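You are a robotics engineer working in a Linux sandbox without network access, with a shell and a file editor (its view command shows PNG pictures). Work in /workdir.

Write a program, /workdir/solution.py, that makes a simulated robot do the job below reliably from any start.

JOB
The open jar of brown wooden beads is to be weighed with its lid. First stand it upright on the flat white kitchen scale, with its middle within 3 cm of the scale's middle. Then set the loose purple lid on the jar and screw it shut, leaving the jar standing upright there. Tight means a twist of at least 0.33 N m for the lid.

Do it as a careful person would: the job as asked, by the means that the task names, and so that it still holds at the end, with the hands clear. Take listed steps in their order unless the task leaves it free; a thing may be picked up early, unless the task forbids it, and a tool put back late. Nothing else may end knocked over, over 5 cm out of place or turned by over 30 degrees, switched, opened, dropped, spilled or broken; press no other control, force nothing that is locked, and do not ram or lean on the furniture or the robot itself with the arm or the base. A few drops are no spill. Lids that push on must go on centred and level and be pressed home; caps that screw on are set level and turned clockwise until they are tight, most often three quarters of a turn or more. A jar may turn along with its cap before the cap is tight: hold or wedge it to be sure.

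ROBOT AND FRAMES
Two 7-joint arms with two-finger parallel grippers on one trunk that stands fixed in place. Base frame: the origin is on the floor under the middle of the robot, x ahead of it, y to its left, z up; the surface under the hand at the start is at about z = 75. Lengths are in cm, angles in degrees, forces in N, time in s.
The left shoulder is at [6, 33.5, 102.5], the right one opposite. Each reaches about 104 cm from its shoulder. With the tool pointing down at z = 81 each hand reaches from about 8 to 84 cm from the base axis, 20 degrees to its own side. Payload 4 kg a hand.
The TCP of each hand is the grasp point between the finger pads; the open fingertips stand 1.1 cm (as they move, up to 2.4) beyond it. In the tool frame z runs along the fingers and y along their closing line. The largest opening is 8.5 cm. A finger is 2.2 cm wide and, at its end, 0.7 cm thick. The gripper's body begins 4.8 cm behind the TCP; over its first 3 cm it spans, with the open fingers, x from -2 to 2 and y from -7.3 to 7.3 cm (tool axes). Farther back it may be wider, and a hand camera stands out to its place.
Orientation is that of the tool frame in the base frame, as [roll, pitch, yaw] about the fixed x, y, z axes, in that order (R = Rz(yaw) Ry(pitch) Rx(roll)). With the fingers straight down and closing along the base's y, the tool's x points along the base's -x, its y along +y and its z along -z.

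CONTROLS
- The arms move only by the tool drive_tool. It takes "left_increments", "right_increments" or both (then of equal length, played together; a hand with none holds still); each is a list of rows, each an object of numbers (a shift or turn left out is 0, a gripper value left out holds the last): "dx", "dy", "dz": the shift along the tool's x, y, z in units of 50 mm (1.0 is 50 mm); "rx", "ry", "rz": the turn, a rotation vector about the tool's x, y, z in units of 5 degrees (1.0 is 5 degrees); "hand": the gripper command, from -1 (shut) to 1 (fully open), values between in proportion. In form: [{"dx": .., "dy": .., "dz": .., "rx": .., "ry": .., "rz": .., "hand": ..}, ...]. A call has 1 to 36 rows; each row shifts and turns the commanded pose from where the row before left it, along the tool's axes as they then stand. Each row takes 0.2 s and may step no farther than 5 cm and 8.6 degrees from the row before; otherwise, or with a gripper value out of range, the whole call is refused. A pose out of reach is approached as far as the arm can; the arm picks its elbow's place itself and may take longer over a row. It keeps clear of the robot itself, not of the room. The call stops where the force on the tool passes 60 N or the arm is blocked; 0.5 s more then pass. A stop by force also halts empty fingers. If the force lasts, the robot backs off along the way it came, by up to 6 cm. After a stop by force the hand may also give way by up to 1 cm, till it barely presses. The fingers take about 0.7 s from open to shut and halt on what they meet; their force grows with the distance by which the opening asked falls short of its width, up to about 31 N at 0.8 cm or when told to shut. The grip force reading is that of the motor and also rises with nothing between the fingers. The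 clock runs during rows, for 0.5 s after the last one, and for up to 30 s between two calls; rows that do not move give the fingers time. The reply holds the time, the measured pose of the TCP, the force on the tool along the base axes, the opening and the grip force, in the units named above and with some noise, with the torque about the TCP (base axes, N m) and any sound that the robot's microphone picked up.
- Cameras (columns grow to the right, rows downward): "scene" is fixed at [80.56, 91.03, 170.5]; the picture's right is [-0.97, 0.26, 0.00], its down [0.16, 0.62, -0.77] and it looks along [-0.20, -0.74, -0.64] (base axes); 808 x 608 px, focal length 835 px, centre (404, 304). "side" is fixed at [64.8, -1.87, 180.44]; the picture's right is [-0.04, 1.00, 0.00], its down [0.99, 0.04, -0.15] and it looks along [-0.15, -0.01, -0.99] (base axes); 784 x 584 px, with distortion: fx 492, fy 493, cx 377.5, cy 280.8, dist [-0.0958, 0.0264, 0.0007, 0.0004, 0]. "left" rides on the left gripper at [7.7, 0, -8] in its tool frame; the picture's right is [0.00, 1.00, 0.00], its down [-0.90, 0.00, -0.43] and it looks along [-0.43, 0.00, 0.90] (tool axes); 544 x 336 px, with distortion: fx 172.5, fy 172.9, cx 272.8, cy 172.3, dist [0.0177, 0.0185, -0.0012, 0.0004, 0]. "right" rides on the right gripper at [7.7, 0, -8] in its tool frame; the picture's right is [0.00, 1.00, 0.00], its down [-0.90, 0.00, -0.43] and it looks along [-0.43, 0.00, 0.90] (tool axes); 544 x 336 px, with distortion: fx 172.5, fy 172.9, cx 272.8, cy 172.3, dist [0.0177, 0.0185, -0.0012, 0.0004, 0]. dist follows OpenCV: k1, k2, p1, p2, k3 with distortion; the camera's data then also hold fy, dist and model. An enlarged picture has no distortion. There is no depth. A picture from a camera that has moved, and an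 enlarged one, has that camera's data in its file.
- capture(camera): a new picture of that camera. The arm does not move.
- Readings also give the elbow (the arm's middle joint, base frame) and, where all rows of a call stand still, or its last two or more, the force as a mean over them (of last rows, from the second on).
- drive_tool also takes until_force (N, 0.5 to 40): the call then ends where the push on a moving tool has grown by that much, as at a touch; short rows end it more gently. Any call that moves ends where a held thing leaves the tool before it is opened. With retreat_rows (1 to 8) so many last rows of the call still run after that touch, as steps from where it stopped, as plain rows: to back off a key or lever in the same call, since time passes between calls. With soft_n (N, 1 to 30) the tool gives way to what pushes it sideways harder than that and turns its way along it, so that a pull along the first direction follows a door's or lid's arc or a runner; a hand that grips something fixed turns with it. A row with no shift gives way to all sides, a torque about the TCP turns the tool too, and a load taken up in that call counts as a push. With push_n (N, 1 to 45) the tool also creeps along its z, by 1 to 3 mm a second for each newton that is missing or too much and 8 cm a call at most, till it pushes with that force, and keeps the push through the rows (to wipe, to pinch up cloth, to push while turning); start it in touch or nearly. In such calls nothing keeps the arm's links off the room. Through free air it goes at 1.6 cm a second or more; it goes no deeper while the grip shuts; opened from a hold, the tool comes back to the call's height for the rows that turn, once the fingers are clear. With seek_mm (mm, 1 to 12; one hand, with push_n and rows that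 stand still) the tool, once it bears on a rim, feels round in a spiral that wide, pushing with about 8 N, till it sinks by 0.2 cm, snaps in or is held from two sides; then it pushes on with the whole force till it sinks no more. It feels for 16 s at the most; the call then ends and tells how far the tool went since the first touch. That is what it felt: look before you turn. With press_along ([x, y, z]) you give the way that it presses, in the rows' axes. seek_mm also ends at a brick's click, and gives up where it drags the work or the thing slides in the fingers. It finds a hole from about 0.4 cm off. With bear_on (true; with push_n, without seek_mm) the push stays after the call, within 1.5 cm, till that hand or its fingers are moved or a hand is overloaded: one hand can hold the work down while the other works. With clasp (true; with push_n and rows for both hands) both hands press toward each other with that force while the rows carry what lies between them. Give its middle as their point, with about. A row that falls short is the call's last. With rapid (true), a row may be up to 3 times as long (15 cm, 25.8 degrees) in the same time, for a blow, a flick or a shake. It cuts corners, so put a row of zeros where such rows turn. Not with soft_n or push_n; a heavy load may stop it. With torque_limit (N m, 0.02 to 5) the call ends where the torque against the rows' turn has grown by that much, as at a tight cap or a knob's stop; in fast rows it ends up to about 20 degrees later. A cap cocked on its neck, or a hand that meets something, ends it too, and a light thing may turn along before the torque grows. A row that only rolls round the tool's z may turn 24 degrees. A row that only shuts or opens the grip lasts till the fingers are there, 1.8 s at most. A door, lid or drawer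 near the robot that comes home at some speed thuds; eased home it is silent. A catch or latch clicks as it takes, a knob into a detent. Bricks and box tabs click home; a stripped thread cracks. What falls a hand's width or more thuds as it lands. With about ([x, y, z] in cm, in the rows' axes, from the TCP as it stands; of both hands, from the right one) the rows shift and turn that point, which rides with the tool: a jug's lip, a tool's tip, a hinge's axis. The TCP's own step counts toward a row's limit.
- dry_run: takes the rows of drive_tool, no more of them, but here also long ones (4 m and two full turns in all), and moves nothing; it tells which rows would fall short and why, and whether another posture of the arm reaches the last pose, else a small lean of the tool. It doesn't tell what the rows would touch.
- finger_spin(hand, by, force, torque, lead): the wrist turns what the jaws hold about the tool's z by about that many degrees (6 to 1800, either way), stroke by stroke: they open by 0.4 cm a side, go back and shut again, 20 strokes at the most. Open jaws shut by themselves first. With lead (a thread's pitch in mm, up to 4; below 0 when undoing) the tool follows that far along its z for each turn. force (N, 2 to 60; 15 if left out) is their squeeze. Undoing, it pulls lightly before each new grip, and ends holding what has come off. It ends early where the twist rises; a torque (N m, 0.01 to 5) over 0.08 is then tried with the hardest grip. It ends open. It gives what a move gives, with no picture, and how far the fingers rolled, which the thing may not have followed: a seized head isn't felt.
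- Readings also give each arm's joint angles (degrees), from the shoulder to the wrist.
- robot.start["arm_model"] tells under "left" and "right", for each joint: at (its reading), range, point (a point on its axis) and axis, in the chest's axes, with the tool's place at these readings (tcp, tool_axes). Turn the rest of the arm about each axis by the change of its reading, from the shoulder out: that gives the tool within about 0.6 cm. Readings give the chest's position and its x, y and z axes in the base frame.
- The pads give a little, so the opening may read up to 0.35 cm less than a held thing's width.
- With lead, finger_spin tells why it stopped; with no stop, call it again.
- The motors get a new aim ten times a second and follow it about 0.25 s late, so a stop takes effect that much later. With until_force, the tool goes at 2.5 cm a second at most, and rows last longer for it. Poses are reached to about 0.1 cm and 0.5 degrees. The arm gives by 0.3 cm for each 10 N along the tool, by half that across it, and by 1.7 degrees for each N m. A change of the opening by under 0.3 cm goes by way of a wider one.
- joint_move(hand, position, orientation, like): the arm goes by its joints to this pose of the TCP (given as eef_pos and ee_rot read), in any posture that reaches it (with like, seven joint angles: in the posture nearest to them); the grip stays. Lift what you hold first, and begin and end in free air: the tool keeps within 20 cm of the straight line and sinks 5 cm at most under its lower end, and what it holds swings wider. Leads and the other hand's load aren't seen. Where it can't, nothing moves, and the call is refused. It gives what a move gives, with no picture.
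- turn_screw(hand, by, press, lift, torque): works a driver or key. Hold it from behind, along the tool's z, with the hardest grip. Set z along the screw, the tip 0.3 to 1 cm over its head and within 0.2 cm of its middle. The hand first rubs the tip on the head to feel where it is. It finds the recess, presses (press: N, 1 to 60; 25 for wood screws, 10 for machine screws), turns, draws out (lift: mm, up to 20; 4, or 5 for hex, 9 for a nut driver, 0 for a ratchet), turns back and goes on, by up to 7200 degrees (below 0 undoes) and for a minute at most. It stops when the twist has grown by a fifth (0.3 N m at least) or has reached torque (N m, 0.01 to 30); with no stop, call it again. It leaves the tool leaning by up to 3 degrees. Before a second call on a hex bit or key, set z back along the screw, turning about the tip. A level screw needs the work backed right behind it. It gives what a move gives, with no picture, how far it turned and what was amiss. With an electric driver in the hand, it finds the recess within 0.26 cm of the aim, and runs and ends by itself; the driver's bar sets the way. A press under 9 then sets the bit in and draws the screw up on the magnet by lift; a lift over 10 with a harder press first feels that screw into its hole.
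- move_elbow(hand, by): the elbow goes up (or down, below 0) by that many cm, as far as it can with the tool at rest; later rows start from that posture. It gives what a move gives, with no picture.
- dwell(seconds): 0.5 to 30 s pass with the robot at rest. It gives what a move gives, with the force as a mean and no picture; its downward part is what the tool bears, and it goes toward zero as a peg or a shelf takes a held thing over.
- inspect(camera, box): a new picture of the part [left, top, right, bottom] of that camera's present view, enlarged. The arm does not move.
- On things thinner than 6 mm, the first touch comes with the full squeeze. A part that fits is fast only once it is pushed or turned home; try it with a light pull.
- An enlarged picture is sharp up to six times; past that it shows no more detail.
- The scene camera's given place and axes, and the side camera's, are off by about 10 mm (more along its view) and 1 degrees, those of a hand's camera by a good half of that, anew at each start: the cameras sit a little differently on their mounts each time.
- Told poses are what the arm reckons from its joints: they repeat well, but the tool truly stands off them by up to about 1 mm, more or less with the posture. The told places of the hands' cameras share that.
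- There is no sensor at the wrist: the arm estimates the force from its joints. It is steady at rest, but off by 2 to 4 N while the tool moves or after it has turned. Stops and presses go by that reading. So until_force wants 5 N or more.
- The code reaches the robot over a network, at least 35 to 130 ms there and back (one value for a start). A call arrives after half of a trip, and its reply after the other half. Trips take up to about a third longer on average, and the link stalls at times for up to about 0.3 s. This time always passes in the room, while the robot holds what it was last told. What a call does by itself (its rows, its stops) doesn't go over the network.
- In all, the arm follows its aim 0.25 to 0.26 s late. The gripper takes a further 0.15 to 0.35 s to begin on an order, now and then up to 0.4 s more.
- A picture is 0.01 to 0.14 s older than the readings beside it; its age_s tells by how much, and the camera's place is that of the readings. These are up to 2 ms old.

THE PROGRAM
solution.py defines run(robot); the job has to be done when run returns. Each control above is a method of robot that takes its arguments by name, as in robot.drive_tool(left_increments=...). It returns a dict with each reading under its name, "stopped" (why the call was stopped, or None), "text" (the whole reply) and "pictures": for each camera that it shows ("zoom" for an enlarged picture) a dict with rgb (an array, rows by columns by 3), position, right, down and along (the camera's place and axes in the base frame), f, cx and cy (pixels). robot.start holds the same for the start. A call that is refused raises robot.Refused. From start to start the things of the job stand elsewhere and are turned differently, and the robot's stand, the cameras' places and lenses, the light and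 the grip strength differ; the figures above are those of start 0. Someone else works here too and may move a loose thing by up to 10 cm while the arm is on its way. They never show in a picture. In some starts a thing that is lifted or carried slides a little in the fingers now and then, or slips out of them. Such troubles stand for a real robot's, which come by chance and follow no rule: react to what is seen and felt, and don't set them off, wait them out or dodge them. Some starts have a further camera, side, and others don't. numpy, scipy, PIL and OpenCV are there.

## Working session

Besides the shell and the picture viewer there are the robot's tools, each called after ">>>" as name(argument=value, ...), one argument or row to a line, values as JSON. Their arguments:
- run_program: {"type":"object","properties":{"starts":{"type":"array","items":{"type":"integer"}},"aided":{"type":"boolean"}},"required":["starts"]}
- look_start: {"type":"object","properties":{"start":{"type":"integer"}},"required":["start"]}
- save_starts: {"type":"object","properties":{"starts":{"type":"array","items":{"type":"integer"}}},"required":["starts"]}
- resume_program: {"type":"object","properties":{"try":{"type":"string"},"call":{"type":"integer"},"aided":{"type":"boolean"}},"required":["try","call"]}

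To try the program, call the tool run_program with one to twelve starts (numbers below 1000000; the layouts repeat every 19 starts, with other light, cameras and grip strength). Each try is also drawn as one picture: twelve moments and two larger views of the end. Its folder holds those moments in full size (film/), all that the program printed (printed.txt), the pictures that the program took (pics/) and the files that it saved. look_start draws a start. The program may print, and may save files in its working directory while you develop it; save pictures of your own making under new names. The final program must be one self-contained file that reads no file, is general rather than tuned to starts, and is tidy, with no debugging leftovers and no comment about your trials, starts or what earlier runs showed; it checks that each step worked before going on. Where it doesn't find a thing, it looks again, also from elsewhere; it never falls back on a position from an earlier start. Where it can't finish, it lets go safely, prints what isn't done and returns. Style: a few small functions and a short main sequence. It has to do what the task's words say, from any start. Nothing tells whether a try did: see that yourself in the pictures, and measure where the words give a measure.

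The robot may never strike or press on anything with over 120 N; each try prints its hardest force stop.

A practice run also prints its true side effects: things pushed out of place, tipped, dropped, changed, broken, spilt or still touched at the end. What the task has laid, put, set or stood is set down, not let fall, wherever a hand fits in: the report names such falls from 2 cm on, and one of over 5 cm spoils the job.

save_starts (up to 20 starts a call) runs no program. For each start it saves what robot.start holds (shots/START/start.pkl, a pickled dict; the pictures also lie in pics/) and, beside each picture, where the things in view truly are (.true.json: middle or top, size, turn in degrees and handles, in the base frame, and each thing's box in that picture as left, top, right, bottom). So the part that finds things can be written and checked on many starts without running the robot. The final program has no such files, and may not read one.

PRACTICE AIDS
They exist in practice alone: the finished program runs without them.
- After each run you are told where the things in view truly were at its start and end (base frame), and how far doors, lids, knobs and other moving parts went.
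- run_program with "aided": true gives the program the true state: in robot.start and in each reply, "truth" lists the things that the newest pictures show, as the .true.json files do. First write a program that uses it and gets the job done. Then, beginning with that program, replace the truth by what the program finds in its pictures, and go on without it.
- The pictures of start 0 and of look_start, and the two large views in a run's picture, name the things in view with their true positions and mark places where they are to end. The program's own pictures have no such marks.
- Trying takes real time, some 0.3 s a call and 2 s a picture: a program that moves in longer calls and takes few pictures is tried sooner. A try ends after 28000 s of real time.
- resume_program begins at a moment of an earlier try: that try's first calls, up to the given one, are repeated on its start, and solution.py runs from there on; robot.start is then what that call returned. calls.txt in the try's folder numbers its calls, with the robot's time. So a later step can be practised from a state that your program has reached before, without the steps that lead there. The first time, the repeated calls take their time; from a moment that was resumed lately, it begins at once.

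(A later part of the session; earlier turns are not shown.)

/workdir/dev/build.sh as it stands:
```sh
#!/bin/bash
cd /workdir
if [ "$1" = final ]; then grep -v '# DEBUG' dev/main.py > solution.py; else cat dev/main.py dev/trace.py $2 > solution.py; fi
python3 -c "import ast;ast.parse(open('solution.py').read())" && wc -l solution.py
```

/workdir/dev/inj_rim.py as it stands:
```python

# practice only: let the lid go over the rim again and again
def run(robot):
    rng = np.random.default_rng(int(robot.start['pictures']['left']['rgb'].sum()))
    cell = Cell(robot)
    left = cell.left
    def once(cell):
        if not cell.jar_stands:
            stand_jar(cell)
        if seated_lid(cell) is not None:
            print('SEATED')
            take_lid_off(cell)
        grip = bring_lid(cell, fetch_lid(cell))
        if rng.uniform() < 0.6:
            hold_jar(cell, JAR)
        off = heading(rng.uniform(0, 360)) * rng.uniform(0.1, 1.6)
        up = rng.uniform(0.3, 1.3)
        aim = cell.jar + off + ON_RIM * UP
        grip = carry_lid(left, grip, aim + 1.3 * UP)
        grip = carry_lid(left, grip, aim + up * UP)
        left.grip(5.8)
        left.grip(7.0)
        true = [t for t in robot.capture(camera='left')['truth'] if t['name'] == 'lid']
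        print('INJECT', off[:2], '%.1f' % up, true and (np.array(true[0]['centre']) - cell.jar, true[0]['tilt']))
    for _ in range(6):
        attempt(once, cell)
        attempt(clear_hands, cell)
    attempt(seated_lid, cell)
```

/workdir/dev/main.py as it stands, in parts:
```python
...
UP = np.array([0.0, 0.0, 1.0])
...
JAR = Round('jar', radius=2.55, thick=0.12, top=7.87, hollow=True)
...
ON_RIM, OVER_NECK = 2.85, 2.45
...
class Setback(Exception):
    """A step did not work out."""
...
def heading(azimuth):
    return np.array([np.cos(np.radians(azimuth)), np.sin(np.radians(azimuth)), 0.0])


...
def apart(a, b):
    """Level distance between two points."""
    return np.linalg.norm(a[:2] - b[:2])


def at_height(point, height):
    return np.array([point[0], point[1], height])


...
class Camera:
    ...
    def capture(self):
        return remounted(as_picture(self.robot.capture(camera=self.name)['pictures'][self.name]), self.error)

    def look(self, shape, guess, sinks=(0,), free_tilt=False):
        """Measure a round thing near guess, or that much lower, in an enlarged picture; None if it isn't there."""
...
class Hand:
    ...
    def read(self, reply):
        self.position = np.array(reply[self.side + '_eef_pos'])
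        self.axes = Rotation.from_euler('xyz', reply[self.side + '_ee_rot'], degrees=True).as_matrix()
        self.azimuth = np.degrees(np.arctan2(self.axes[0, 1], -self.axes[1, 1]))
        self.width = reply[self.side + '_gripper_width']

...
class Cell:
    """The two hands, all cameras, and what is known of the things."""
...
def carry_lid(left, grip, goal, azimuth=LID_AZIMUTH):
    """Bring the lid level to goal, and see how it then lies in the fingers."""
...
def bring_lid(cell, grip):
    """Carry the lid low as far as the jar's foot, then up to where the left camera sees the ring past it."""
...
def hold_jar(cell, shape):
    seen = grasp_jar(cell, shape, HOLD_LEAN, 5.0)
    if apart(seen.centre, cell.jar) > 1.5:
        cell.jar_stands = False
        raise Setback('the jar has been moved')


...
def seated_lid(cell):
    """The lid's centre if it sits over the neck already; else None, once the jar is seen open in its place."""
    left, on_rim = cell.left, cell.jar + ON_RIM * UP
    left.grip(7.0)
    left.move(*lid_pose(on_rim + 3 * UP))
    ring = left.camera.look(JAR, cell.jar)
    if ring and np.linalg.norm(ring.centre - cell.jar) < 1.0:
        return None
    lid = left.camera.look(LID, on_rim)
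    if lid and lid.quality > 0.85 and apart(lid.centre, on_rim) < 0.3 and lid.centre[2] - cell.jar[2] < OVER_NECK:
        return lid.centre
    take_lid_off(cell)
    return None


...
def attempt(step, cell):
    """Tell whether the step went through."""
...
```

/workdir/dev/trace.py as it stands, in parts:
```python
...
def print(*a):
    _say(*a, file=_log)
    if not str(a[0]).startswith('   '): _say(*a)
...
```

>>> run_program(
  starts=[50,53,55],
  aided=true,
)

```text
start 50: the program ran to its end; ended at 432 s after 304 calls; force stops 0; side effects: none; picture: runs/024_start50/film.png
truly, at the start (base frame, cm): bead jar middle [33.3, -10.1, 79.6], turned -49.0 degrees; kitchen scale middle [73.0, 11.0, 75.9], turned -86.0 degrees; winder crank middle [50.3, 29.5, 80.2], turned to 0.0 degrees (shut 0.0, open 360.0); lid middle [48.0, 5.0, 75.7], turned -90.0 degrees; winder spool middle [60.4, 29.5, 80.7], turned to 0.0 degrees (shut 0.0, open 360.0); kitchen scale tare button middle [64.8, 4.9, 76.9], slid to -0.0 (shut 0.0, open 0.2); index card middle [63.0, -10.0, 75.1], turned -85.0 degrees; left bead box latch middle [61.4, -34.2, 75.6], turned to 70.0 degrees (shut 0.0, open 70.0)
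truly, at the end (base frame, cm): bead jar middle [73.3, 11.7, 81.4], turned -98.0 degrees; kitchen scale middle [73.0, 11.0, 75.9], turned -86.0 degrees; kitchen scale tare button middle [64.8, 4.9, 76.9], slid to -0.0 (shut 0.0, open 0.2); index card middle [63.0, -10.0, 75.1], turned -85.0 degrees; rubber stamp middle [78.0, -13.0, 78.9], turned -82.0 degrees; winder spool middle [60.4, 29.5, 80.7], turned to 0.0 degrees (shut 0.0, open 360.0); glue pot switch middle [89.4, -5.0, 77.0], turned to 12.0 degrees (shut 12.0, open -12.0); lid middle [97.5, 4.0, 75.7], turned -122.0 degrees; winder crank middle [50.3, 29.5, 80.2], turned to 0.0 degrees (shut 0.0, open 360.0); glue pot middle [96.0, -5.0, 77.8], turned -90.0 degrees; desk lamp middle [97.6, 24.0, 97.8], turned -78.0 degrees; left bead box latch middle [61.4, -34.2, 75.6], turned to 70.0 degrees (shut 0.0, open 70.0); desk lamp switch middle [105.6, 20.9, 77.2], slid to -0.0 (shut 0.0, open 0.2); bead box lid middle [65.7, -41.7, 76.1], turned to 184.0 degrees (shut 0.0, open 184.0); ink pad middle [100.0, -26.0, 75.8], turned -90.0 degrees; right bead box latch middle [57.2, -43.4, 75.6], turned to 70.0 degrees (shut 0.0, open 70.0)
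truly, parts that move: winder crank turns from 0 (shut) to 360 (open) degrees: 0 at the start, 0 to 0 on the way, 0 at the end; winder spool turns from 0 (shut) to 360 (open) degrees: 0 at the start, 0 to 0 on the way, 0 at the end; kitchen scale tare button slides from 0 (shut) to 2 (open) mm: -0 at the start, -0 to -0 on the way, -0 at the end; left bead box latch turns from 0 (shut) to 70 (open) degrees: 70 at the start, 70 to 70 on the way, 70 at the end; right bead box latch turns from 0 (shut) to 70 (open) degrees: 70 at the start, 70 to 70 on the way, 70 at the end; bead box lid turns from 0 (shut) to 184 (open) degrees: 184 at the start, 184 to 184 on the way, 184 at the end; glue pot switch turns from 12 (shut) to -12 (open) degrees: 12 at the start, 12 to 12 on the way, 12 at the end; desk lamp switch slides from 0 (shut) to 2 (open) mm: -0 at the start, -0 to -0 on the way, -0 at the end
The jar stands 0.5 cm from the middle of the scale.
INJECT [-0.11  0.44] 1.0 (array([-0.26,  0.77,  1.85]), 28)
The lid hangs on the rim; taking it back to the table.
INJECT [ 1.23 -0.14] 0.9 (array([ 8.84, -1.93, -6.95]), 180)
The lid is not where it was; looking again.
The lid lies askew or upside down; taking it back to the free table.
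Setback: the left hand did not get to its place: stopped in row 13 (left hand): the held thing left the tool; the commanded pose is now the measured one.
Setback: the jar has been moved.
The jar stands 0.6 cm from the middle of the scale.
The lid lies upside down; turning it over.
INJECT [ 0.6  -0.91] 0.6 (array([24.15, -7.78, -8.74]), 180)
The lid is not where it was; looking again.
Setback: the place is out of the left hand's reach.

start 53: the program ran to its end; ended at 221 s after 183 calls; force stops 0; side effects: none; picture: runs/024_start53/film.png
truly, at the start (base frame, cm): bead jar middle [55.2, -37.3, 79.6], turned -118.0 degrees; kitchen scale middle [83.0, 6.0, 75.9], turned -86.0 degrees; right bead box latch middle [67.2, -48.4, 75.6], turned to 70.0 degrees (shut 0.0, open 70.0); left bead box latch middle [71.4, -39.2, 75.6], turned to 70.0 degrees (shut 0.0, open 70.0); lid middle [58.0, 0.0, 75.7], turned -90.0 degrees
truly, at the end (base frame, cm): bead jar middle [83.1, 6.1, 81.4], turned -130.0 degrees; kitchen scale middle [83.0, 6.0, 75.9], turned -86.0 degrees; kitchen scale tare button middle [74.8, -0.1, 76.9], slid to -0.0 (shut 0.0, open 0.2); index card middle [73.0, -15.0, 75.1], turned -85.0 degrees; lid middle [84.7, -9.0, 75.7], turned 105.0 degrees; rubber stamp middle [88.0, -18.0, 78.9], turned -82.0 degrees; winder spool middle [70.4, 24.5, 80.7], turned to 0.0 degrees (shut 0.0, open 360.0); glue pot switch middle [99.4, -10.0, 77.0], turned to 12.0 degrees (shut 12.0, open -12.0); winder crank middle [60.3, 24.5, 80.2], turned to 0.0 degrees (shut 0.0, open 360.0); glue pot middle [106.0, -10.0, 77.8], turned -90.0 degrees; desk lamp middle [107.6, 19.0, 97.8], turned -78.0 degrees; left bead box latch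 middle [71.4, -39.2, 75.6], turned to 70.0 degrees (shut 0.0, open 70.0); bead box lid middle [75.7, -46.7, 76.1], turned to 184.0 degrees (shut 0.0, open 184.0); ink pad middle [110.0, -31.0, 75.8], turned -90.0 degrees; right bead box latch middle [67.2, -48.4, 75.6], turned to 70.0 degrees (shut 0.0, open 70.0); glue pot cord middle [122.8, -7.6, 77.1]
truly, parts that move: right bead box latch turns from 0 (shut) to 70 (open) degrees: 70 at the start, 70 to 70 on the way, 70 at the end; left bead box latch turns from 0 (shut) to 70 (open) degrees: 70 at the start, 70 to 70 on the way, 70 at the end; winder crank turns from 0 (shut) to 360 (open) degrees: 0 at the start, 0 to 0 on the way, 0 at the end; winder spool turns from 0 (shut) to 360 (open) degrees: 0 at the start, 0 to 0 on the way, 0 at the end; kitchen scale tare button slides from 0 (shut) to 2 (open) mm: -0 at the start, -0 to -0 on the way, -0 at the end; bead box lid turns from 0 (shut) to 184 (open) degrees: 184 at the start, 184 to 184 on the way, 184 at the end; glue pot switch turns from 12 (shut) to -12 (open) degrees: 12 at the start, 12 to 12 on the way, 12 at the end; desk lamp switch slides from 0 (shut) to 2 (open) mm: -0 at the start, -0 to -0 on the way, -0 at the end
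Setback: the jar slid down onto the table.
The jar stands 0.3 cm from the middle of the scale.
Setback: the left hand did not get to its place: stopped in row 8 (left hand): the held thing left the tool; the commanded pose is now the measured one.
INJECT [ 0.08 -1.11] 1.2 (array([  1.72, -15.12,  -8.75]), 180)
The lid is not where it was; looking again.
Setback: the place is out of the left hand's reach.
The lid is not where it was; looking again.
Setback: the place is out of the left hand's reach.
The lid is not where it was; looking again.
Setback: the place is out of the left hand's reach.

start 55: the program ran to its end; ended at 274 s after 314 calls; force stops 0; side effects: none; picture: runs/024_start55/film.png
truly, at the start (base frame, cm): bead jar middle [56.7, -16.8, 79.6], turned -121.0 degrees; kitchen scale middle [78.0, 16.0, 75.9], turned -86.0 degrees; left bead box latch middle [66.4, -29.2, 75.6], turned to 70.0 degrees (shut 0.0, open 70.0); right bead box latch middle [62.2, -38.4, 75.6], turned to 70.0 degrees (shut 0.0, open 70.0); winder crank middle [55.3, 34.5, 80.2], turned to 0.0 degrees (shut 0.0, open 360.0); lid middle [53.0, 10.0, 75.7], turned -90.0 degrees; index card middle [68.0, -5.0, 75.1], turned -85.0 degrees; bead box lid middle [70.7, -36.7, 76.1], turned to 184.0 degrees (shut 0.0, open 184.0); winder spool middle [65.4, 34.5, 80.7], turned to 0.0 degrees (shut 0.0, open 360.0)
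truly, at the end (base frame, cm): bead jar middle [77.9, 16.5, 81.4], turned -122.0 degrees; kitchen scale middle [78.0, 16.0, 75.9], turned -86.0 degrees; kitchen scale tare button middle [69.8, 9.9, 76.9], slid to -0.0 (shut 0.0, open 0.2); lid middle [77.2, 26.8, 76.7], turned 107.0 degrees; index card middle [68.0, -5.0, 75.1], turned -85.0 degrees; rubber stamp middle [83.0, -8.0, 78.9], turned -82.0 degrees; winder spool middle [65.4, 34.5, 80.7], turned to 0.0 degrees (shut 0.0, open 360.0); glue pot switch middle [94.4, 0.0, 77.0], turned to 12.0 degrees (shut 12.0, open -12.0); winder crank middle [55.3, 34.5, 80.2], turned to 0.0 degrees (shut 0.0, open 360.0); glue pot middle [101.0, 0.0, 77.8], turned -90.0 degrees; desk lamp middle [102.6, 29.0, 97.8], turned -78.0 degrees; left bead box latch middle [66.4, -29.2, 75.6], turned to 70.0 degrees (shut 0.0, open 70.0); desk lamp switch middle [110.6, 25.9, 77.2], slid to -0.0 (shut 0.0, open 0.2); bead box lid middle [70.7, -36.7, 76.1], turned to 184.0 degrees (shut 0.0, open 184.0); ink pad middle [105.0, -21.0, 75.8], turned -90.0 degrees; right bead box latch middle [62.2, -38.4, 75.6], turned to 70.0 degrees (shut 0.0, open 70.0)
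truly, parts that move: left bead box latch turns from 0 (shut) to 70 (open) degrees: 70 at the start, 70 to 70 on the way, 70 at the end; right bead box latch turns from 0 (shut) to 70 (open) degrees: 70 at the start, 70 to 70 on the way, 70 at the end; winder crank turns from 0 (shut) to 360 (open) degrees: 0 at the start, 0 to 0 on the way, 0 at the end; bead box lid turns from 0 (shut) to 184 (open) degrees: 184 at the start, 184 to 184 on the way, 184 at the end; winder spool turns from 0 (shut) to 360 (open) degrees: 0 at the start, 0 to 0 on the way, 0 at the end; kitchen scale tare button slides from 0 (shut) to 2 (open) mm: -0 at the start, -0 to -0 on the way, -0 at the end; glue pot switch turns from 12 (shut) to -12 (open) degrees: 12 at the start, 12 to 12 on the way, 12 at the end; desk lamp switch slides from 0 (shut) to 2 (open) mm: -0 at the start, -0 to -0 on the way, -0 at the end
The jar stands 0.2 cm from the middle of the scale.
INJECT [-0.1   1.09] 1.1 (array([-0.84, 10.13, -7.74]), 158)
The lid is not where it was; looking again.
Setback: the lid is nowhere to be seen.
The lid is not where it was; looking again.
Setback: the lid is nowhere to be seen.
The lid is not where it was; looking again.
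Setback: the lid is nowhere to be seen.
The lid is not where it was; looking again.
Setback: the lid is nowhere to be seen.
The lid is not where it was; looking again.
Setback: the lid is nowhere to be seen.
```

```bash
cd /workdir; grep -A42 'INJECT' runs/024_start55/trace.txt | cut -c1-170 | head -44; grep -B14 -m1 'jar has been moved' runs/024_start50/trace.txt | cut -c1-200
```

```text
INJECT [-0.1   1.09] 1.1 (array([-0.84, 10.13, -7.74]), 158)
      t121 l [77.48 17.79 89.62] az -22.1 lean 35.2 w 7.07 0.1 F [0.7, -0.5, -1.8] q [-7, 49, -30, 78, 33, 25, -11]  
      t122 l [77.53 17.8  96.04] az -22.1 lean 35.3 w 7.07 0.0 F [0.9, 1.5, -0.9] q [-9, 45, -34, 74, 30, 33, -7]  
      t123 l [77.52 17.8  95.99] az -22.1 lean 35.2 w 7.07 0.0 F [1.3, 1.6, -0.6] q [-9, 45, -34, 74, 30, 33, -7]  
      t124 l [77.55 16.78 91.38] az -22.0 lean 35.1 w 7.07 0.1 F [1.7, 0.3, -0.9] q [-6, 48, -30, 77, 31, 27, -10]  
    look42 left jar guess [78.04 16.67 84.44] -> [78.05 16.64 84.45] q1.00 tilt 0.0 TRUE [77.9  16.5  84.67] tilt 0
      t126 l [77.54 16.86 94.05] az -22.0 lean 35.1 w 7.07 0.2 F [1.7, -0.6, -2.1] q [-7, 46, -32, 75, 30, 31, -9]  
      t128 l [52.66 10.26 91.42] az -21.9 lean 34.9 w 7.07 0.1 F [0.7, -0.3, -2.1] q [31, 21, 4, 121, 38, 4, -43]  
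    look43 left lid guess [53.15 10.14 76.33] ->  TRUE [77.2 26.8 76.3] tilt 158
The lid is not where it was; looking again.
    look44 left lid guess [71.75 30.5  77.4 ] -> [72.6  31.54 75.93] q0.56 tilt 0.0 TRUE [77.2 26.8 76.3] tilt 158
    look45 left lid guess [77.75 27.   77.4 ] -> [78.09 27.65 77.05] q0.26 tilt 0.0 TRUE [77.2 26.8 76.3] tilt 158
    look46 left lid guess [74.5 33.5 77.4] -> [75.83 35.41 74.5 ] q0.29 tilt 0.0 TRUE [77.2 26.8 76.3] tilt 158
    look47 right lid guess [70.75 30.75 77.4 ] -> [71.1  33.52 74.89] q0.41 tilt 0.0 TRUE [77.2 26.8 76.3] tilt 158
    look48 right lid guess [71.25 35.25 77.4 ] -> [71.68 39.47 73.95] q0.29 tilt 0.0 TRUE [77.2 26.8 76.3] tilt 158
    look49 right lid guess [77.   27.25 77.4 ] -> [77.75 28.93 74.74] q0.17 tilt 0.0 TRUE [77.2 26.8 76.3] tilt 158
    look50 side lid guess [71.25 29.75 77.4 ] -> [70.89 32.22 72.53] q0.41 tilt 0.0 TRUE [77.2 26.8 76.3] tilt 158
    look51 side lid guess [77.75 26.75 77.4 ] -> [77.58 28.6  73.03] q0.31 tilt 0.0 TRUE [77.2 26.8 76.3] tilt 158
    look52 side lid guess [72.  37.  77.4] ->  TRUE [77.2 26.8 76.3] tilt 158
    look53 scene lid guess [102.25 -23.25  77.4 ] -> [98.47 -9.37 89.14] q0.27 tilt 0.0 TRUE [77.2 26.8 76.3] tilt 158
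    look54 scene lid guess [103.5 -46.5  77.4] -> [100.6  -34.73  84.85] q0.10 tilt 0.0 TRUE [77.2 26.8 76.3] tilt 158
    look55 scene lid guess [105.   -55.25  77.4 ] -> [106.68 -62.28  72.6 ] q0.13 tilt 0.0 TRUE [77.2 26.8 76.3] tilt 158
      t133 l [52.66 10.26 97.95] az -21.9 lean 34.8 w 7.07 0.1 F [1.3, 1.8, -0.1] q [15, 15, -16, 115, 28, 18, -31]  
      t135 l [ 41.96  15.04 108.06] az -22.0 lean 34.9 w 7.07 0.0 F [0.7, 0.5, -0.8] q [25, -10, -4, 119, 6, 36, -11]  
    look56 left lid guess [72.25 30.25 77.4 ] -> [73.75 31.16 74.2 ] q0.59 tilt 0.0 TRUE [77.2 26.8 76.3] tilt 158
    look57 left lid guess [78.  27.  77.4] -> [78.29 27.37 76.65] q0.41 tilt 0.0 TRUE [77.2 26.8 76.3] tilt 158
      t138 l [ 61.99  10.   107.99] az -21.9 lean 34.8 w 7.07 0.0 F [1.2, -0.1, -1.1] q [21, 18, -2, 89, 2, 38, -1]  
    look58 left lid guess [71.5  30.25 77.4 ] -> [72.2  32.37 72.58] q0.47 tilt 0.0 TRUE [77.2 26.8 76.3] tilt 158
    look59 left lid guess [77.75 27.   77.4 ] -> [77.83 27.56 76.37] q0.36 tilt 0.0 TRUE [77.2 26.8 76.3] tilt 158
    look60 left lid guess [101.5  -17.75  77.4 ] -> [101.3  -18.54  77.43] q0.23 tilt 0.0 TRUE [77.2 26.8 76.3] tilt 158
      t142 l [ 39.97  -5.02 110.06] az -22.0 lean 35.1 w 7.07 0.1 F [2.9, 1.7, -0.6] q [55, 8, -7, 98, 30, 49, -54]  
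    look61 left lid guess [72.  30.5 77.4] -> [73.92 33.02 74.07] q0.58 tilt 0.0 TRUE [77.2 26.8 76.3] tilt 158
    look62 left lid guess [77.75 27.   77.4 ] -> [78.8  28.3  76.19] q0.28 tilt 0.0 TRUE [77.2 26.8 76.3] tilt 158
    look63 left lid guess [74.75 33.5  77.4 ] -> [73.85 32.96 74.17] q0.56 tilt 0.0 TRUE [77.2 26.8 76.3] tilt 158
      t148 l [ 42.06  36.01 108.  ] az -22.2 lean 34.9 w 7.07 0.0 F [0.8, 0.7, -1.3] q [30, -18, 42, 121, -11, 43, 42]  
    look64 left lid guess [72.25 29.5  77.4 ] -> [73.95 29.03 73.8 ] q0.57 tilt 0.0 TRUE [77.2 26.8 76.3] tilt 158
    look65 left lid guess [78.5 26.5 77.4] -> [79.12 26.43 75.41] q0.38 tilt 0.0 TRUE [77.2 26.8 76.3] tilt 158
    look66 left lid guess [83.  15.  77.4] -> [84.08 14.16 76.11] q0.12 tilt 0.0 TRUE [77.2 26.8 76.3] tilt 158
Setback: the lid is nowhere to be seen.
      t149 l [ 42.06  35.99 107.99] az -22.2 lean 34.8 w 7.07 0.1 F [0.8, 0.7, -1.5] q [30, -18, 42, 121, -11, 43, 42]  
      t153 l [77.63 16.97 91.5 ] az -21.7 lean 35.2 w 7.07 0.1 F [0.5, -0.2, 0.2] q [30, 48, 40, 79, -63, 39, 55]  
    look67 left jar guess [78.04 16.67 84.44] -> [78.05 16.65 84.45] q1.00 tilt 0.0 TRUE [77.9  16.5  84.67] tilt 0
      t155 l [77.58 16.99 94.  ] az -21.8 lean 35.2 w 7.07 0.0 F [0.7, 0.3, -1.5] q [31, 46, 41, 77, -60, 42, 52]  
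    look73 left lid guess [82.73  8.87 78.13] -> [82.8   8.94 78.15] q1.00 tilt 0.0 TRUE [82.7  8.9 78.3] tilt 180
The lid lies askew or upside down; taking it back to the free table.
      t258 l [82.41  9.27 90.57] az -46.0 lean 35.1 w 5.09 24.6 F [0.5, -0.7, 1.0] q [17, 57, 19, 52, 132, -51, -120]  
      t273 l [47.88  5.61 90.61] az -45.9 lean 35.1 w 0.0 19.6 F [0.4, 1.7, 0.5] q [19, 21, -9, 124, 100, -8, -83] stopped in row 13 (left hand): the held thing left the tool; the commanded pose is no
Setback: the left hand did not get to its place: stopped in row 13 (left hand): the held thing left the tool; the commanded pose is now the measured one.
      t274 l [47.88  5.61 90.62] az -45.9 lean 35.1 w 7.04 0.1 F [0.5, 2.0, 0.6] q [19, 21, -9, 124, 100, -8, -83]  
      t276 l [47.87  5.63 96.04] az -46.0 lean 35.2 w 7.04 0.0 F [1.1, 0.2, 0.2] q [36, 14, 12, 120, 129, -19, -114]  
      t277 l [47.87  5.64 95.99] az -45.9 lean 35.1 w 7.04 0.1 F [1.1, -0.1, 0.1] q [36, 14, 12, 120, 129, -19, -114]  
      t279 l [73.28 11.   91.37] az -22.1 lean 35.0 w 7.04 0.1 F [-0.9, 1.1, 1.5] q [34, 42, 29, 85, 129, -28, -136]  
    look74 left jar guess [73.76 10.83 84.45] -> [73.29 11.73 84.54] q1.00 tilt 0.0 TRUE [73.2  11.7  84.67] tilt 0
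    look75 left lid guess [73.76 10.83 87.3 ] ->  TRUE [49.3  5.7 76.5] tilt 180
      t281 l [73.24 11.06 98.05] az -22.1 lean 35.1 w 7.04 0.1 F [-0.6, 0.7, 1.0] q [37, 39, 36, 80, 134, -38, -142]  
      t282 r [68.36 -0.58 93.95] az 65.1 lean 80.1 w 8.48 0.0 F [0.1, -0.5, -1.0] q [9, 55, 6, 96, 66, -71, -29]  
    look76 right lid guess [73.76 10.83 87.3 ] ->  TRUE [49.3  5.7 76.5] tilt 180
Setback: the jar has been moved.
```

```bash
cd /workdir; sed -i 's/rng.uniform(0.1, 1.6)/rng.uniform(0.05, 0.65)/; s/rng.uniform(0.3, 1.3)/rng.uniform(0.3, 0.8)/' dev/inj_rim.py; dev/build.sh debug dev/inj_rim.py
```

```text
911 solution.py
```

>>> run_program(
  starts=[54,56,57],
  aided=true,
)

```text
start 54: the program ran to its end; ended at 231 s after 193 calls; force stops 0; side effects: none; picture: runs/025_start54/film.png
truly, at the start (base frame, cm): bead jar middle [53.6, -18.3, 79.6], turned -87.0 degrees; kitchen scale middle [78.0, 16.0, 75.9], turned -86.0 degrees; right bead box latch middle [62.2, -38.4, 75.6], turned to 70.0 degrees (shut 0.0, open 70.0); left bead box latch middle [66.4, -29.2, 75.6], turned to 70.0 degrees (shut 0.0, open 70.0); bead box lid middle [70.7, -36.7, 76.1], turned to 184.0 degrees (shut 0.0, open 184.0); lid middle [53.0, 10.0, 75.7], turned -90.0 degrees; index card middle [68.0, -5.0, 75.1], turned -85.0 degrees; winder crank middle [55.3, 34.5, 80.2], turned to 0.0 degrees (shut 0.0, open 360.0); kitchen scale tare button middle [69.8, 9.9, 76.9], slid to -0.0 (shut 0.0, open 0.2); winder spool middle [65.4, 34.5, 80.7], turned to 0.0 degrees (shut 0.0, open 360.0)
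truly, at the end (base frame, cm): bead jar middle [52.5, 9.2, 79.6], turned -82.0 degrees; kitchen scale middle [78.0, 16.0, 75.9], turned -86.0 degrees; kitchen scale tare button middle [69.8, 9.9, 76.9], slid to -0.0 (shut 0.0, open 0.2); index card middle [68.0, -5.0, 75.1], turned -85.0 degrees; rubber stamp middle [83.0, -8.0, 78.9], turned -82.0 degrees; lid middle [52.5, 9.2, 84.2], turned -87.0 degrees; glue pot switch middle [94.4, 0.0, 77.0], turned to 12.0 degrees (shut 12.0, open -12.0); winder spool middle [65.4, 34.5, 80.7], turned to 0.0 degrees (shut 0.0, open 360.0); glue pot middle [101.0, 0.0, 77.8], turned -90.0 degrees; winder crank middle [55.3, 34.5, 80.2], turned to 0.0 degrees (shut 0.0, open 360.0); desk lamp middle [102.6, 29.0, 97.8], turned -78.0 degrees; left bead box latch middle [66.4, -29.2, 75.6], turned to 70.0 degrees (shut 0.0, open 70.0); desk lamp switch middle [110.6, 25.9, 77.2], slid to -0.0 (shut 0.0, open 0.2); ink pad middle [105.0, -21.0, 75.8], turned -90.0 degrees
truly, parts that move: right bead box latch turns from 0 (shut) to 70 (open) degrees: 70 at the start, 70 to 70 on the way, 70 at the end; left bead box latch turns from 0 (shut) to 70 (open) degrees: 70 at the start, 70 to 70 on the way, 70 at the end; bead box lid turns from 0 (shut) to 184 (open) degrees: 184 at the start, 184 to 184 on the way, 184 at the end; winder crank turns from 0 (shut) to 360 (open) degrees: 0 at the start, 0 to 0 on the way, 0 at the end; kitchen scale tare button slides from 0 (shut) to 2 (open) mm: -0 at the start, -0 to -0 on the way, -0 at the end; winder spool turns from 0 (shut) to 360 (open) degrees: 0 at the start, 0 to 0 on the way, 0 at the end; glue pot switch turns from 12 (shut) to -12 (open) degrees: 12 at the start, 12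 to 12 on the way, 12 at the end; desk lamp switch slides from 0 (shut) to 2 (open) mm: -0 at the start, -0 to -0 on the way, -0 at the end
The jar stands 0.2 cm from the middle of the scale.
INJECT [-0.01 -0.15] 0.7 (array([-0.14, -0.05,  1.5 ]), 0)
SEATED
The lid hangs on the rim; taking it back to the table.
Setback: the left hand did not get to its place: stopped in row 3 (left hand): the force on the tool changed by as much as was asked; the commanded pose now lies on the row's line, as far along as the tool got.
Setback: the left hand did not get to its place: stopped in row 2 (left hand): the force on the tool changed by as much as was asked; the commanded pose now lies on the row's line, as far along as the tool got.
Setback: the jar has been moved.
Setback: the jar is nowhere to be seen.
Setback: the jar is nowhere to be seen.
Setback: the jar is nowhere to be seen.
Setback: the jar has been moved.

start 56: the program ran to its end; ended at 231 s after 179 calls; force stops 0; side effects: none; picture: runs/025_start56/film.png
truly, at the start (base frame, cm): bead jar middle [56.9, -3.9, 79.6], turned -31.0 degrees; kitchen scale middle [83.0, 11.0, 75.9], turned -86.0 degrees; winder crank middle [60.3, 29.5, 80.2], turned to 0.0 degrees (shut 0.0, open 360.0); left bead box latch middle [71.4, -34.2, 75.6], turned to 70.0 degrees (shut 0.0, open 70.0); right bead box latch middle [67.2, -43.4, 75.6], turned to 70.0 degrees (shut 0.0, open 70.0); index card middle [73.0, -10.0, 75.1], turned -85.0 degrees; lid middle [58.0, 5.0, 75.7], turned -90.0 degrees; winder spool middle [70.4, 29.5, 80.7], turned to 0.0 degrees (shut 0.0, open 360.0); bead box lid middle [75.7, -41.7, 76.1], turned to 184.0 degrees (shut 0.0, open 184.0)
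truly, at the end (base frame, cm): bead jar middle [56.8, 6.1, 79.6], turned -31.0 degrees; kitchen scale middle [83.0, 11.0, 75.9], turned -86.0 degrees; kitchen scale tare button middle [74.8, 4.9, 76.9], slid to -0.0 (shut 0.0, open 0.2); index card middle [73.0, -10.0, 75.1], turned -85.0 degrees; rubber stamp middle [88.0, -13.0, 78.9], turned -82.0 degrees; lid middle [56.8, 6.1, 84.2], turned -89.0 degrees; glue pot switch middle [99.4, -5.0, 77.0], turned to 12.0 degrees (shut 12.0, open -12.0); winder spool middle [70.4, 29.5, 80.7], turned to 0.0 degrees (shut 0.0, open 360.0); glue pot middle [106.0, -5.0, 77.8], turned -90.0 degrees; winder crank middle [60.3, 29.5, 80.2], turned to 0.0 degrees (shut 0.0, open 360.0); desk lamp middle [107.6, 24.0, 97.8], turned -78.0 degrees; left bead box latch middle [71.4, -34.2, 75.6], turned to 70.0 degrees (shut 0.0, open 70.0); ink pad middle [110.0, -26.0, 75.8], turned -90.0 degrees; bead box lid middle [75.7, -41.7, 76.1], turned to 184.0 degrees (shut 0.0, open 184.0)
truly, parts that move: winder crank turns from 0 (shut) to 360 (open) degrees: 0 at the start, 0 to 0 on the way, 0 at the end; left bead box latch turns from 0 (shut) to 70 (open) degrees: 70 at the start, 70 to 70 on the way, 70 at the end; right bead box latch turns from 0 (shut) to 70 (open) degrees: 70 at the start, 70 to 70 on the way, 70 at the end; winder spool turns from 0 (shut) to 360 (open) degrees: 0 at the start, 0 to 0 on the way, 0 at the end; bead box lid turns from 0 (shut) to 184 (open) degrees: 184 at the start, 184 to 184 on the way, 184 at the end; kitchen scale tare button slides from 0 (shut) to 2 (open) mm: -0 at the start, -0 to -0 on the way, -0 at the end; glue pot switch turns from 12 (shut) to -12 (open) degrees: 12 at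 the start, 12 to 12 on the way, 12 at the end; desk lamp switch slides from 0 (shut) to 2 (open) mm: -0 at the start, -0 to -0 on the way, -0 at the end
The jar stands 0.2 cm from the middle of the scale.
INJECT [-0.08  0.31] 0.7 (array([ 0.12, -0.01,  1.64]), 0)
SEATED
The lid hangs on the rim; taking it back to the table.
Setback: the left hand did not get to its place: stopped in row 4 (left hand): the force on the tool changed by as much as was asked; the commanded pose now lies on the row's line, as far along as the tool got.
Setback: the left hand did not get to its place: stopped in row 2 (left hand): the force on the tool changed by as much as was asked; the commanded pose now lies on the row's line, as far along as the tool got.
Setback: the jar has been moved.
Setback: the jar is nowhere to be seen.
Setback: the jar is nowhere to be seen.
Setback: the jar is nowhere to be seen.
Setback: the jar has been moved.

start 57: the program ran to its end; ended at 252 s after 193 calls; force stops 0; side effects: none; picture: runs/025_start57/film.png
truly, at the start (base frame, cm): bead jar middle [42.9, -4.8, 79.6], turned 62.0 degrees; kitchen scale middle [83.0, 6.0, 75.9], turned -86.0 degrees; winder crank middle [60.3, 24.5, 80.2], turned to 0.0 degrees (shut 0.0, open 360.0); lid middle [58.0, 0.0, 75.7], turned -90.0 degrees; winder spool middle [70.4, 24.5, 80.7], turned to 0.0 degrees (shut 0.0, open 360.0); index card middle [73.0, -15.0, 75.1], turned -85.0 degrees
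truly, at the end (base frame, cm): bead jar middle [57.3, -0.2, 79.6], turned 36.0 degrees; kitchen scale middle [83.0, 6.0, 75.9], turned -86.0 degrees; kitchen scale tare button middle [74.8, -0.1, 76.9], slid to -0.0 (shut 0.0, open 0.2); index card middle [73.0, -15.0, 75.1], turned -85.0 degrees; rubber stamp middle [88.0, -18.0, 78.9], turned -82.0 degrees; lid middle [57.3, -0.2, 84.2], turned -89.0 degrees; glue pot switch middle [99.4, -10.0, 77.0], turned to 12.0 degrees (shut 12.0, open -12.0); winder spool middle [70.4, 24.5, 80.7], turned to 0.0 degrees (shut 0.0, open 360.0); glue pot middle [106.0, -10.0, 77.8], turned -90.0 degrees; winder crank middle [60.3, 24.5, 80.2], turned to 0.0 degrees (shut 0.0, open 360.0); desk lamp middle [107.6, 19.0, 97.8], turned -78.0 degrees; left bead box latch middle [71.4, -39.2, 75.6], turned to 70.0 degrees (shut 0.0, open 70.0); desk lamp switch middle [115.6, 15.9, 77.2], slid to -0.0 (shut 0.0, open 0.2); ink pad middle [110.0, -31.0, 75.8], turned -90.0 degrees; bead box lid middle [75.7, -46.7, 76.1], turned to 184.0 degrees (shut 0.0, open 184.0)
truly, parts that move: winder crank turns from 0 (shut) to 360 (open) degrees: 0 at the start, 0 to 0 on the way, 0 at the end; winder spool turns from 0 (shut) to 360 (open) degrees: 0 at the start, 0 to 0 on the way, 0 at the end; kitchen scale tare button slides from 0 (shut) to 2 (open) mm: -0 at the start, -0 to -0 on the way, -0 at the end; left bead box latch turns from 0 (shut) to 70 (open) degrees: 70 at the start, 70 to 70 on the way, 70 at the end; right bead box latch turns from 0 (shut) to 70 (open) degrees: 70 at the start, 70 to 70 on the way, 70 at the end; glue pot switch turns from 12 (shut) to -12 (open) degrees: 12 at the start, 12 to 12 on the way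, 12 at the end; bead box lid turns from 0 (shut) to 184 (open) degrees: 184 at the start, 184 to 184 on the way, 184 at the end; desk lamp switch slides from 0 (shut) to 2 (open) mm: -0 at the start, -0 to -0 on the way, -0 at the end
The jar stands 0.2 cm from the middle of the scale.
INJECT [0.06 0.2 ] 0.6 (array([ 0.13, -0.07,  1.48]), 0)
SEATED
The lid hangs on the rim; taking it back to the table.
Setback: the left hand did not get to its place: stopped in row 4 (left hand): the force on the tool changed by as much as was asked; the commanded pose now lies on the row's line, as far along as the tool got.
Setback: the left hand did not get to its place: stopped in row 2 (left hand): the force on the tool changed by as much as was asked; the commanded pose now lies on the row's line, as far along as the tool got.
Setback: the jar has been moved.
Setback: the jar is nowhere to be seen.
Setback: the jar is nowhere to be seen.
Setback: the jar is nowhere to be seen.
Setback: the jar has been moved.
```

```bash
cd /workdir; for s in 54 56 57; do grep -A12 'INJECT' runs/025_start$s/trace.txt | grep look | cut -c1-170; done;  grep -B3 -A14 'hangs on the rim' runs/024_start50/trace.txt | cut -c1-170; grep -A14 'bound too early' runs/023_start56/trace.txt | grep look | cut -c1-170
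```

```text
    look48 left jar guess [78.24 16.15 84.5 ] ->  TRUE [78.1  16.1  84.67] tilt 0
    look49 left lid guess [78.24 16.15 87.35] -> [78.16 16.19 86.5 ] q1.00 tilt 0.0 TRUE [78.1 16.1 86.7] tilt 0
    look50 left jar guess [82.98 11.01 84.36] ->  TRUE [83.1  11.   84.67] tilt 0
    look51 left lid guess [82.98 11.01 87.21] -> [82.99 11.01 86.34] q1.00 tilt 0.0 TRUE [83.1 11.  86.7] tilt 0
    look52 right lid guess [82.98 11.01 87.21] -> [83.35 11.39 86.47] q0.88 tilt 1.1 TRUE [83.1 11.  86.7] tilt 0
    look48 left jar guess [83.67  5.97 84.52] ->  TRUE [83.8   5.9  84.67] tilt 0
    look49 left lid guess [83.67  5.97 87.37] -> [83.78  5.94 86.54] q1.00 tilt 0.0 TRUE [83.8  5.9 86.7] tilt 0
      t143 l [73.28 11.07 98.06] az -22.0 lean 35.0 w 7.07 0.1 F [-1.4, -1.7, 0.3] q [-8, 44, -48, 78, 50, 40, -29]  
      t144 r [68.41 -0.67 93.98] az 65.1 lean 80.1 w 8.51 0.1 F [-1.1, 0.6, -1.2] q [10, 55, 7, 96, 66, -71, -30]  
    look51 right lid guess [73.76 10.83 87.3 ] -> [73.55 12.08 86.95] q0.94 tilt 27.9 TRUE [73.5 11.6 85.7] tilt 28
The lid hangs on the rim; taking it back to the table.
      t146 l [72.85 14.27 91.53] az -22.3 lean 40.2 w 7.07 0.1 F [1.0, -0.5, 1.0] q [-26, 58, -61, 82, 42, 31, -19]  
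      t148 l [73.63 12.4  88.04] az -22.3 lean 40.2 w 7.07 0.1 F [-0.6, -1.4, 0.2] q [-22, 60, -57, 82, 44, 27, -21]  
      t150 l [73.66 12.46 88.04] az -22.4 lean 40.3 w 5.04 24.5 F [-0.9, -2.1, 1.4] q [-22, 60, -57, 82, 44, 27, -20]  
      t152 l [73.   13.85 90.65] az -22.4 lean 40.3 w 5.04 24.6 F [-1.7, -2.2, -1.6] q [-25, 58, -60, 82, 42, 30, -19]  
      t153 l [73.66 12.43 92.04] az -21.7 lean 34.9 w 5.04 24.4 F [-3.5, -0.9, -0.7] q [-7, 47, -42, 83, 54, 31, -34]  
      t155 l [73.63 12.43 93.57] az -21.7 lean 34.9 w 5.04 24.9 F [2.5, 2.1, 1.6] q [-8, 46, -43, 82, 52, 33, -32]  
      t166 l [47.79  5.57 93.58] az -21.7 lean 34.9 w 5.04 24.1 F [-1.2, 0.6, -0.8] q [19, 19, -26, 122, 71, 20, -83]  
      t173 l [47.72  5.45 79.56] az -21.7 lean 34.9 w 5.04 23.7 F [0.9, -1.6, 0.8] q [16, 44, -33, 128, 128, 38, -136]  
      t175 l [47.68  5.51 78.32] az -21.7 lean 34.8 w 5.04 24.1 F [0.9, -2.3, 0.8] q [15, 46, -34, 128, 130, 40, -138] stopped in row 11 (left hand): the force on the too
      t176 l [47.67  5.51 78.31] az -21.7 lean 34.8 w 7.01 0.0 F [1.1, -2.3, 0.0] q [15, 46, -34, 128, 130, 40, -138]  
      t179 l [47.6   5.5  93.98] az -21.7 lean 34.9 w 7.01 0.2 F [-0.5, -1.0, -0.6] q [14, 20, -32, 121, 71, 23, -83]  
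      t180 l [47.81  5.52 91.82] az -22.2 lean 34.8 w 7.01 0.0 F [1.0, -0.8, 1.2] q [17, 22, -28, 123, 82, 20, -93]  
    look52 left lid guess [48.28  5.3  76.77] -> [47.3   5.85 76.23] q0.90 tilt 0.0 TRUE [47.2  5.8 76.5] tilt 0
      t185 l [46.86  6.03 83.36] az -22.2 lean 34.9 w 7.01 0.0 F [0.0, -0.9, -0.7] q [14, 37, -35, 129, 120, 33, -130]  
    look107 left lid guess [82.79 11.69 87.34] -> [82.82 11.67 86.36] q0.98 tilt 0.0 TRUE [82.9 11.7 86.7] tilt 0
    look108 right shut jar guess [82.79 11.69 86.27] -> [82.79 11.28 87.1 ] q0.69 tilt 0.0 TRUE [82.9  11.6  86.45] tilt 0
    look109 right shut jar guess [82.79 11.28 87.1 ] -> [82.84 11.58 86.7 ] q0.68 tilt 0.0 TRUE [82.9  11.6  86.45] tilt 0
```

```bash
cd /workdir; python3 - <<'EOF'
s=open('dev/main.py').read()
a="""    if lid and lid.quality > 0.85 and apart(lid.centre, on_rim) < 0.3 and lid.centre[2] - cell.jar[2] < OVER_NECK:
        return lid.centre
"""
b="""    if lid and lid.quality > 0.85 and lid.centre[2] - cell.jar[2] < OVER_NECK:
        cell.jar = at_height(lid.centre, cell.jar[2])
        return lid.centre
"""
assert a in s
open('dev/main.py','w').write(s.replace(a,b))
EOF
cat > dev/inj_rim.py <<'EOF'

# practice only: let the lid go over the rim a few times, then finish
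_set, _state = set_lid, {'n': 0}
def set_lid(cell, grip):
    left, rng = cell.left, _state['rng']
    if _state['n'] >= 4:
        return _set(cell, grip)
    _state['n'] += 1
    grip = bring_lid(cell, grip)
    if rng.uniform() < 0.6:
        hold_jar(cell, JAR)
    cell.jar = left.camera.look(JAR, cell.jar).centre + cell.parallax
    off = heading(rng.uniform(0, 360)) * rng.uniform(0.4, 0.7)
    up = rng.uniform(0.25, 0.5)
    aim = cell.jar + off + ON_RIM * UP
    grip = carry_lid(left, grip, aim + 1.3 * UP)
    grip = carry_lid(left, grip, aim + up * UP)
    left.grip(5.8)
    left.grip(7.0)
    true = [t for t in left.robot.capture(camera='left')['truth'] if t['name'] == 'lid']
    print('INJECT', off[:2], '%.1f' % up, true and (np.array(true[0]['centre']) - cell.jar, true[0]['tilt']))
    raise Setback('injected')
def run(robot):
    _state['rng'] = np.random.default_rng(int(robot.start['pictures']['left']['rgb'].sum()))
    cell = Cell(robot)
    for _ in range(8):
        if attempt(do_rest, cell):
            return
        attempt(clear_hands, cell)
    print('GAVE UP')
EOF
dev/build.sh debug dev/inj_rim.py
```

```text
914 solution.py
```

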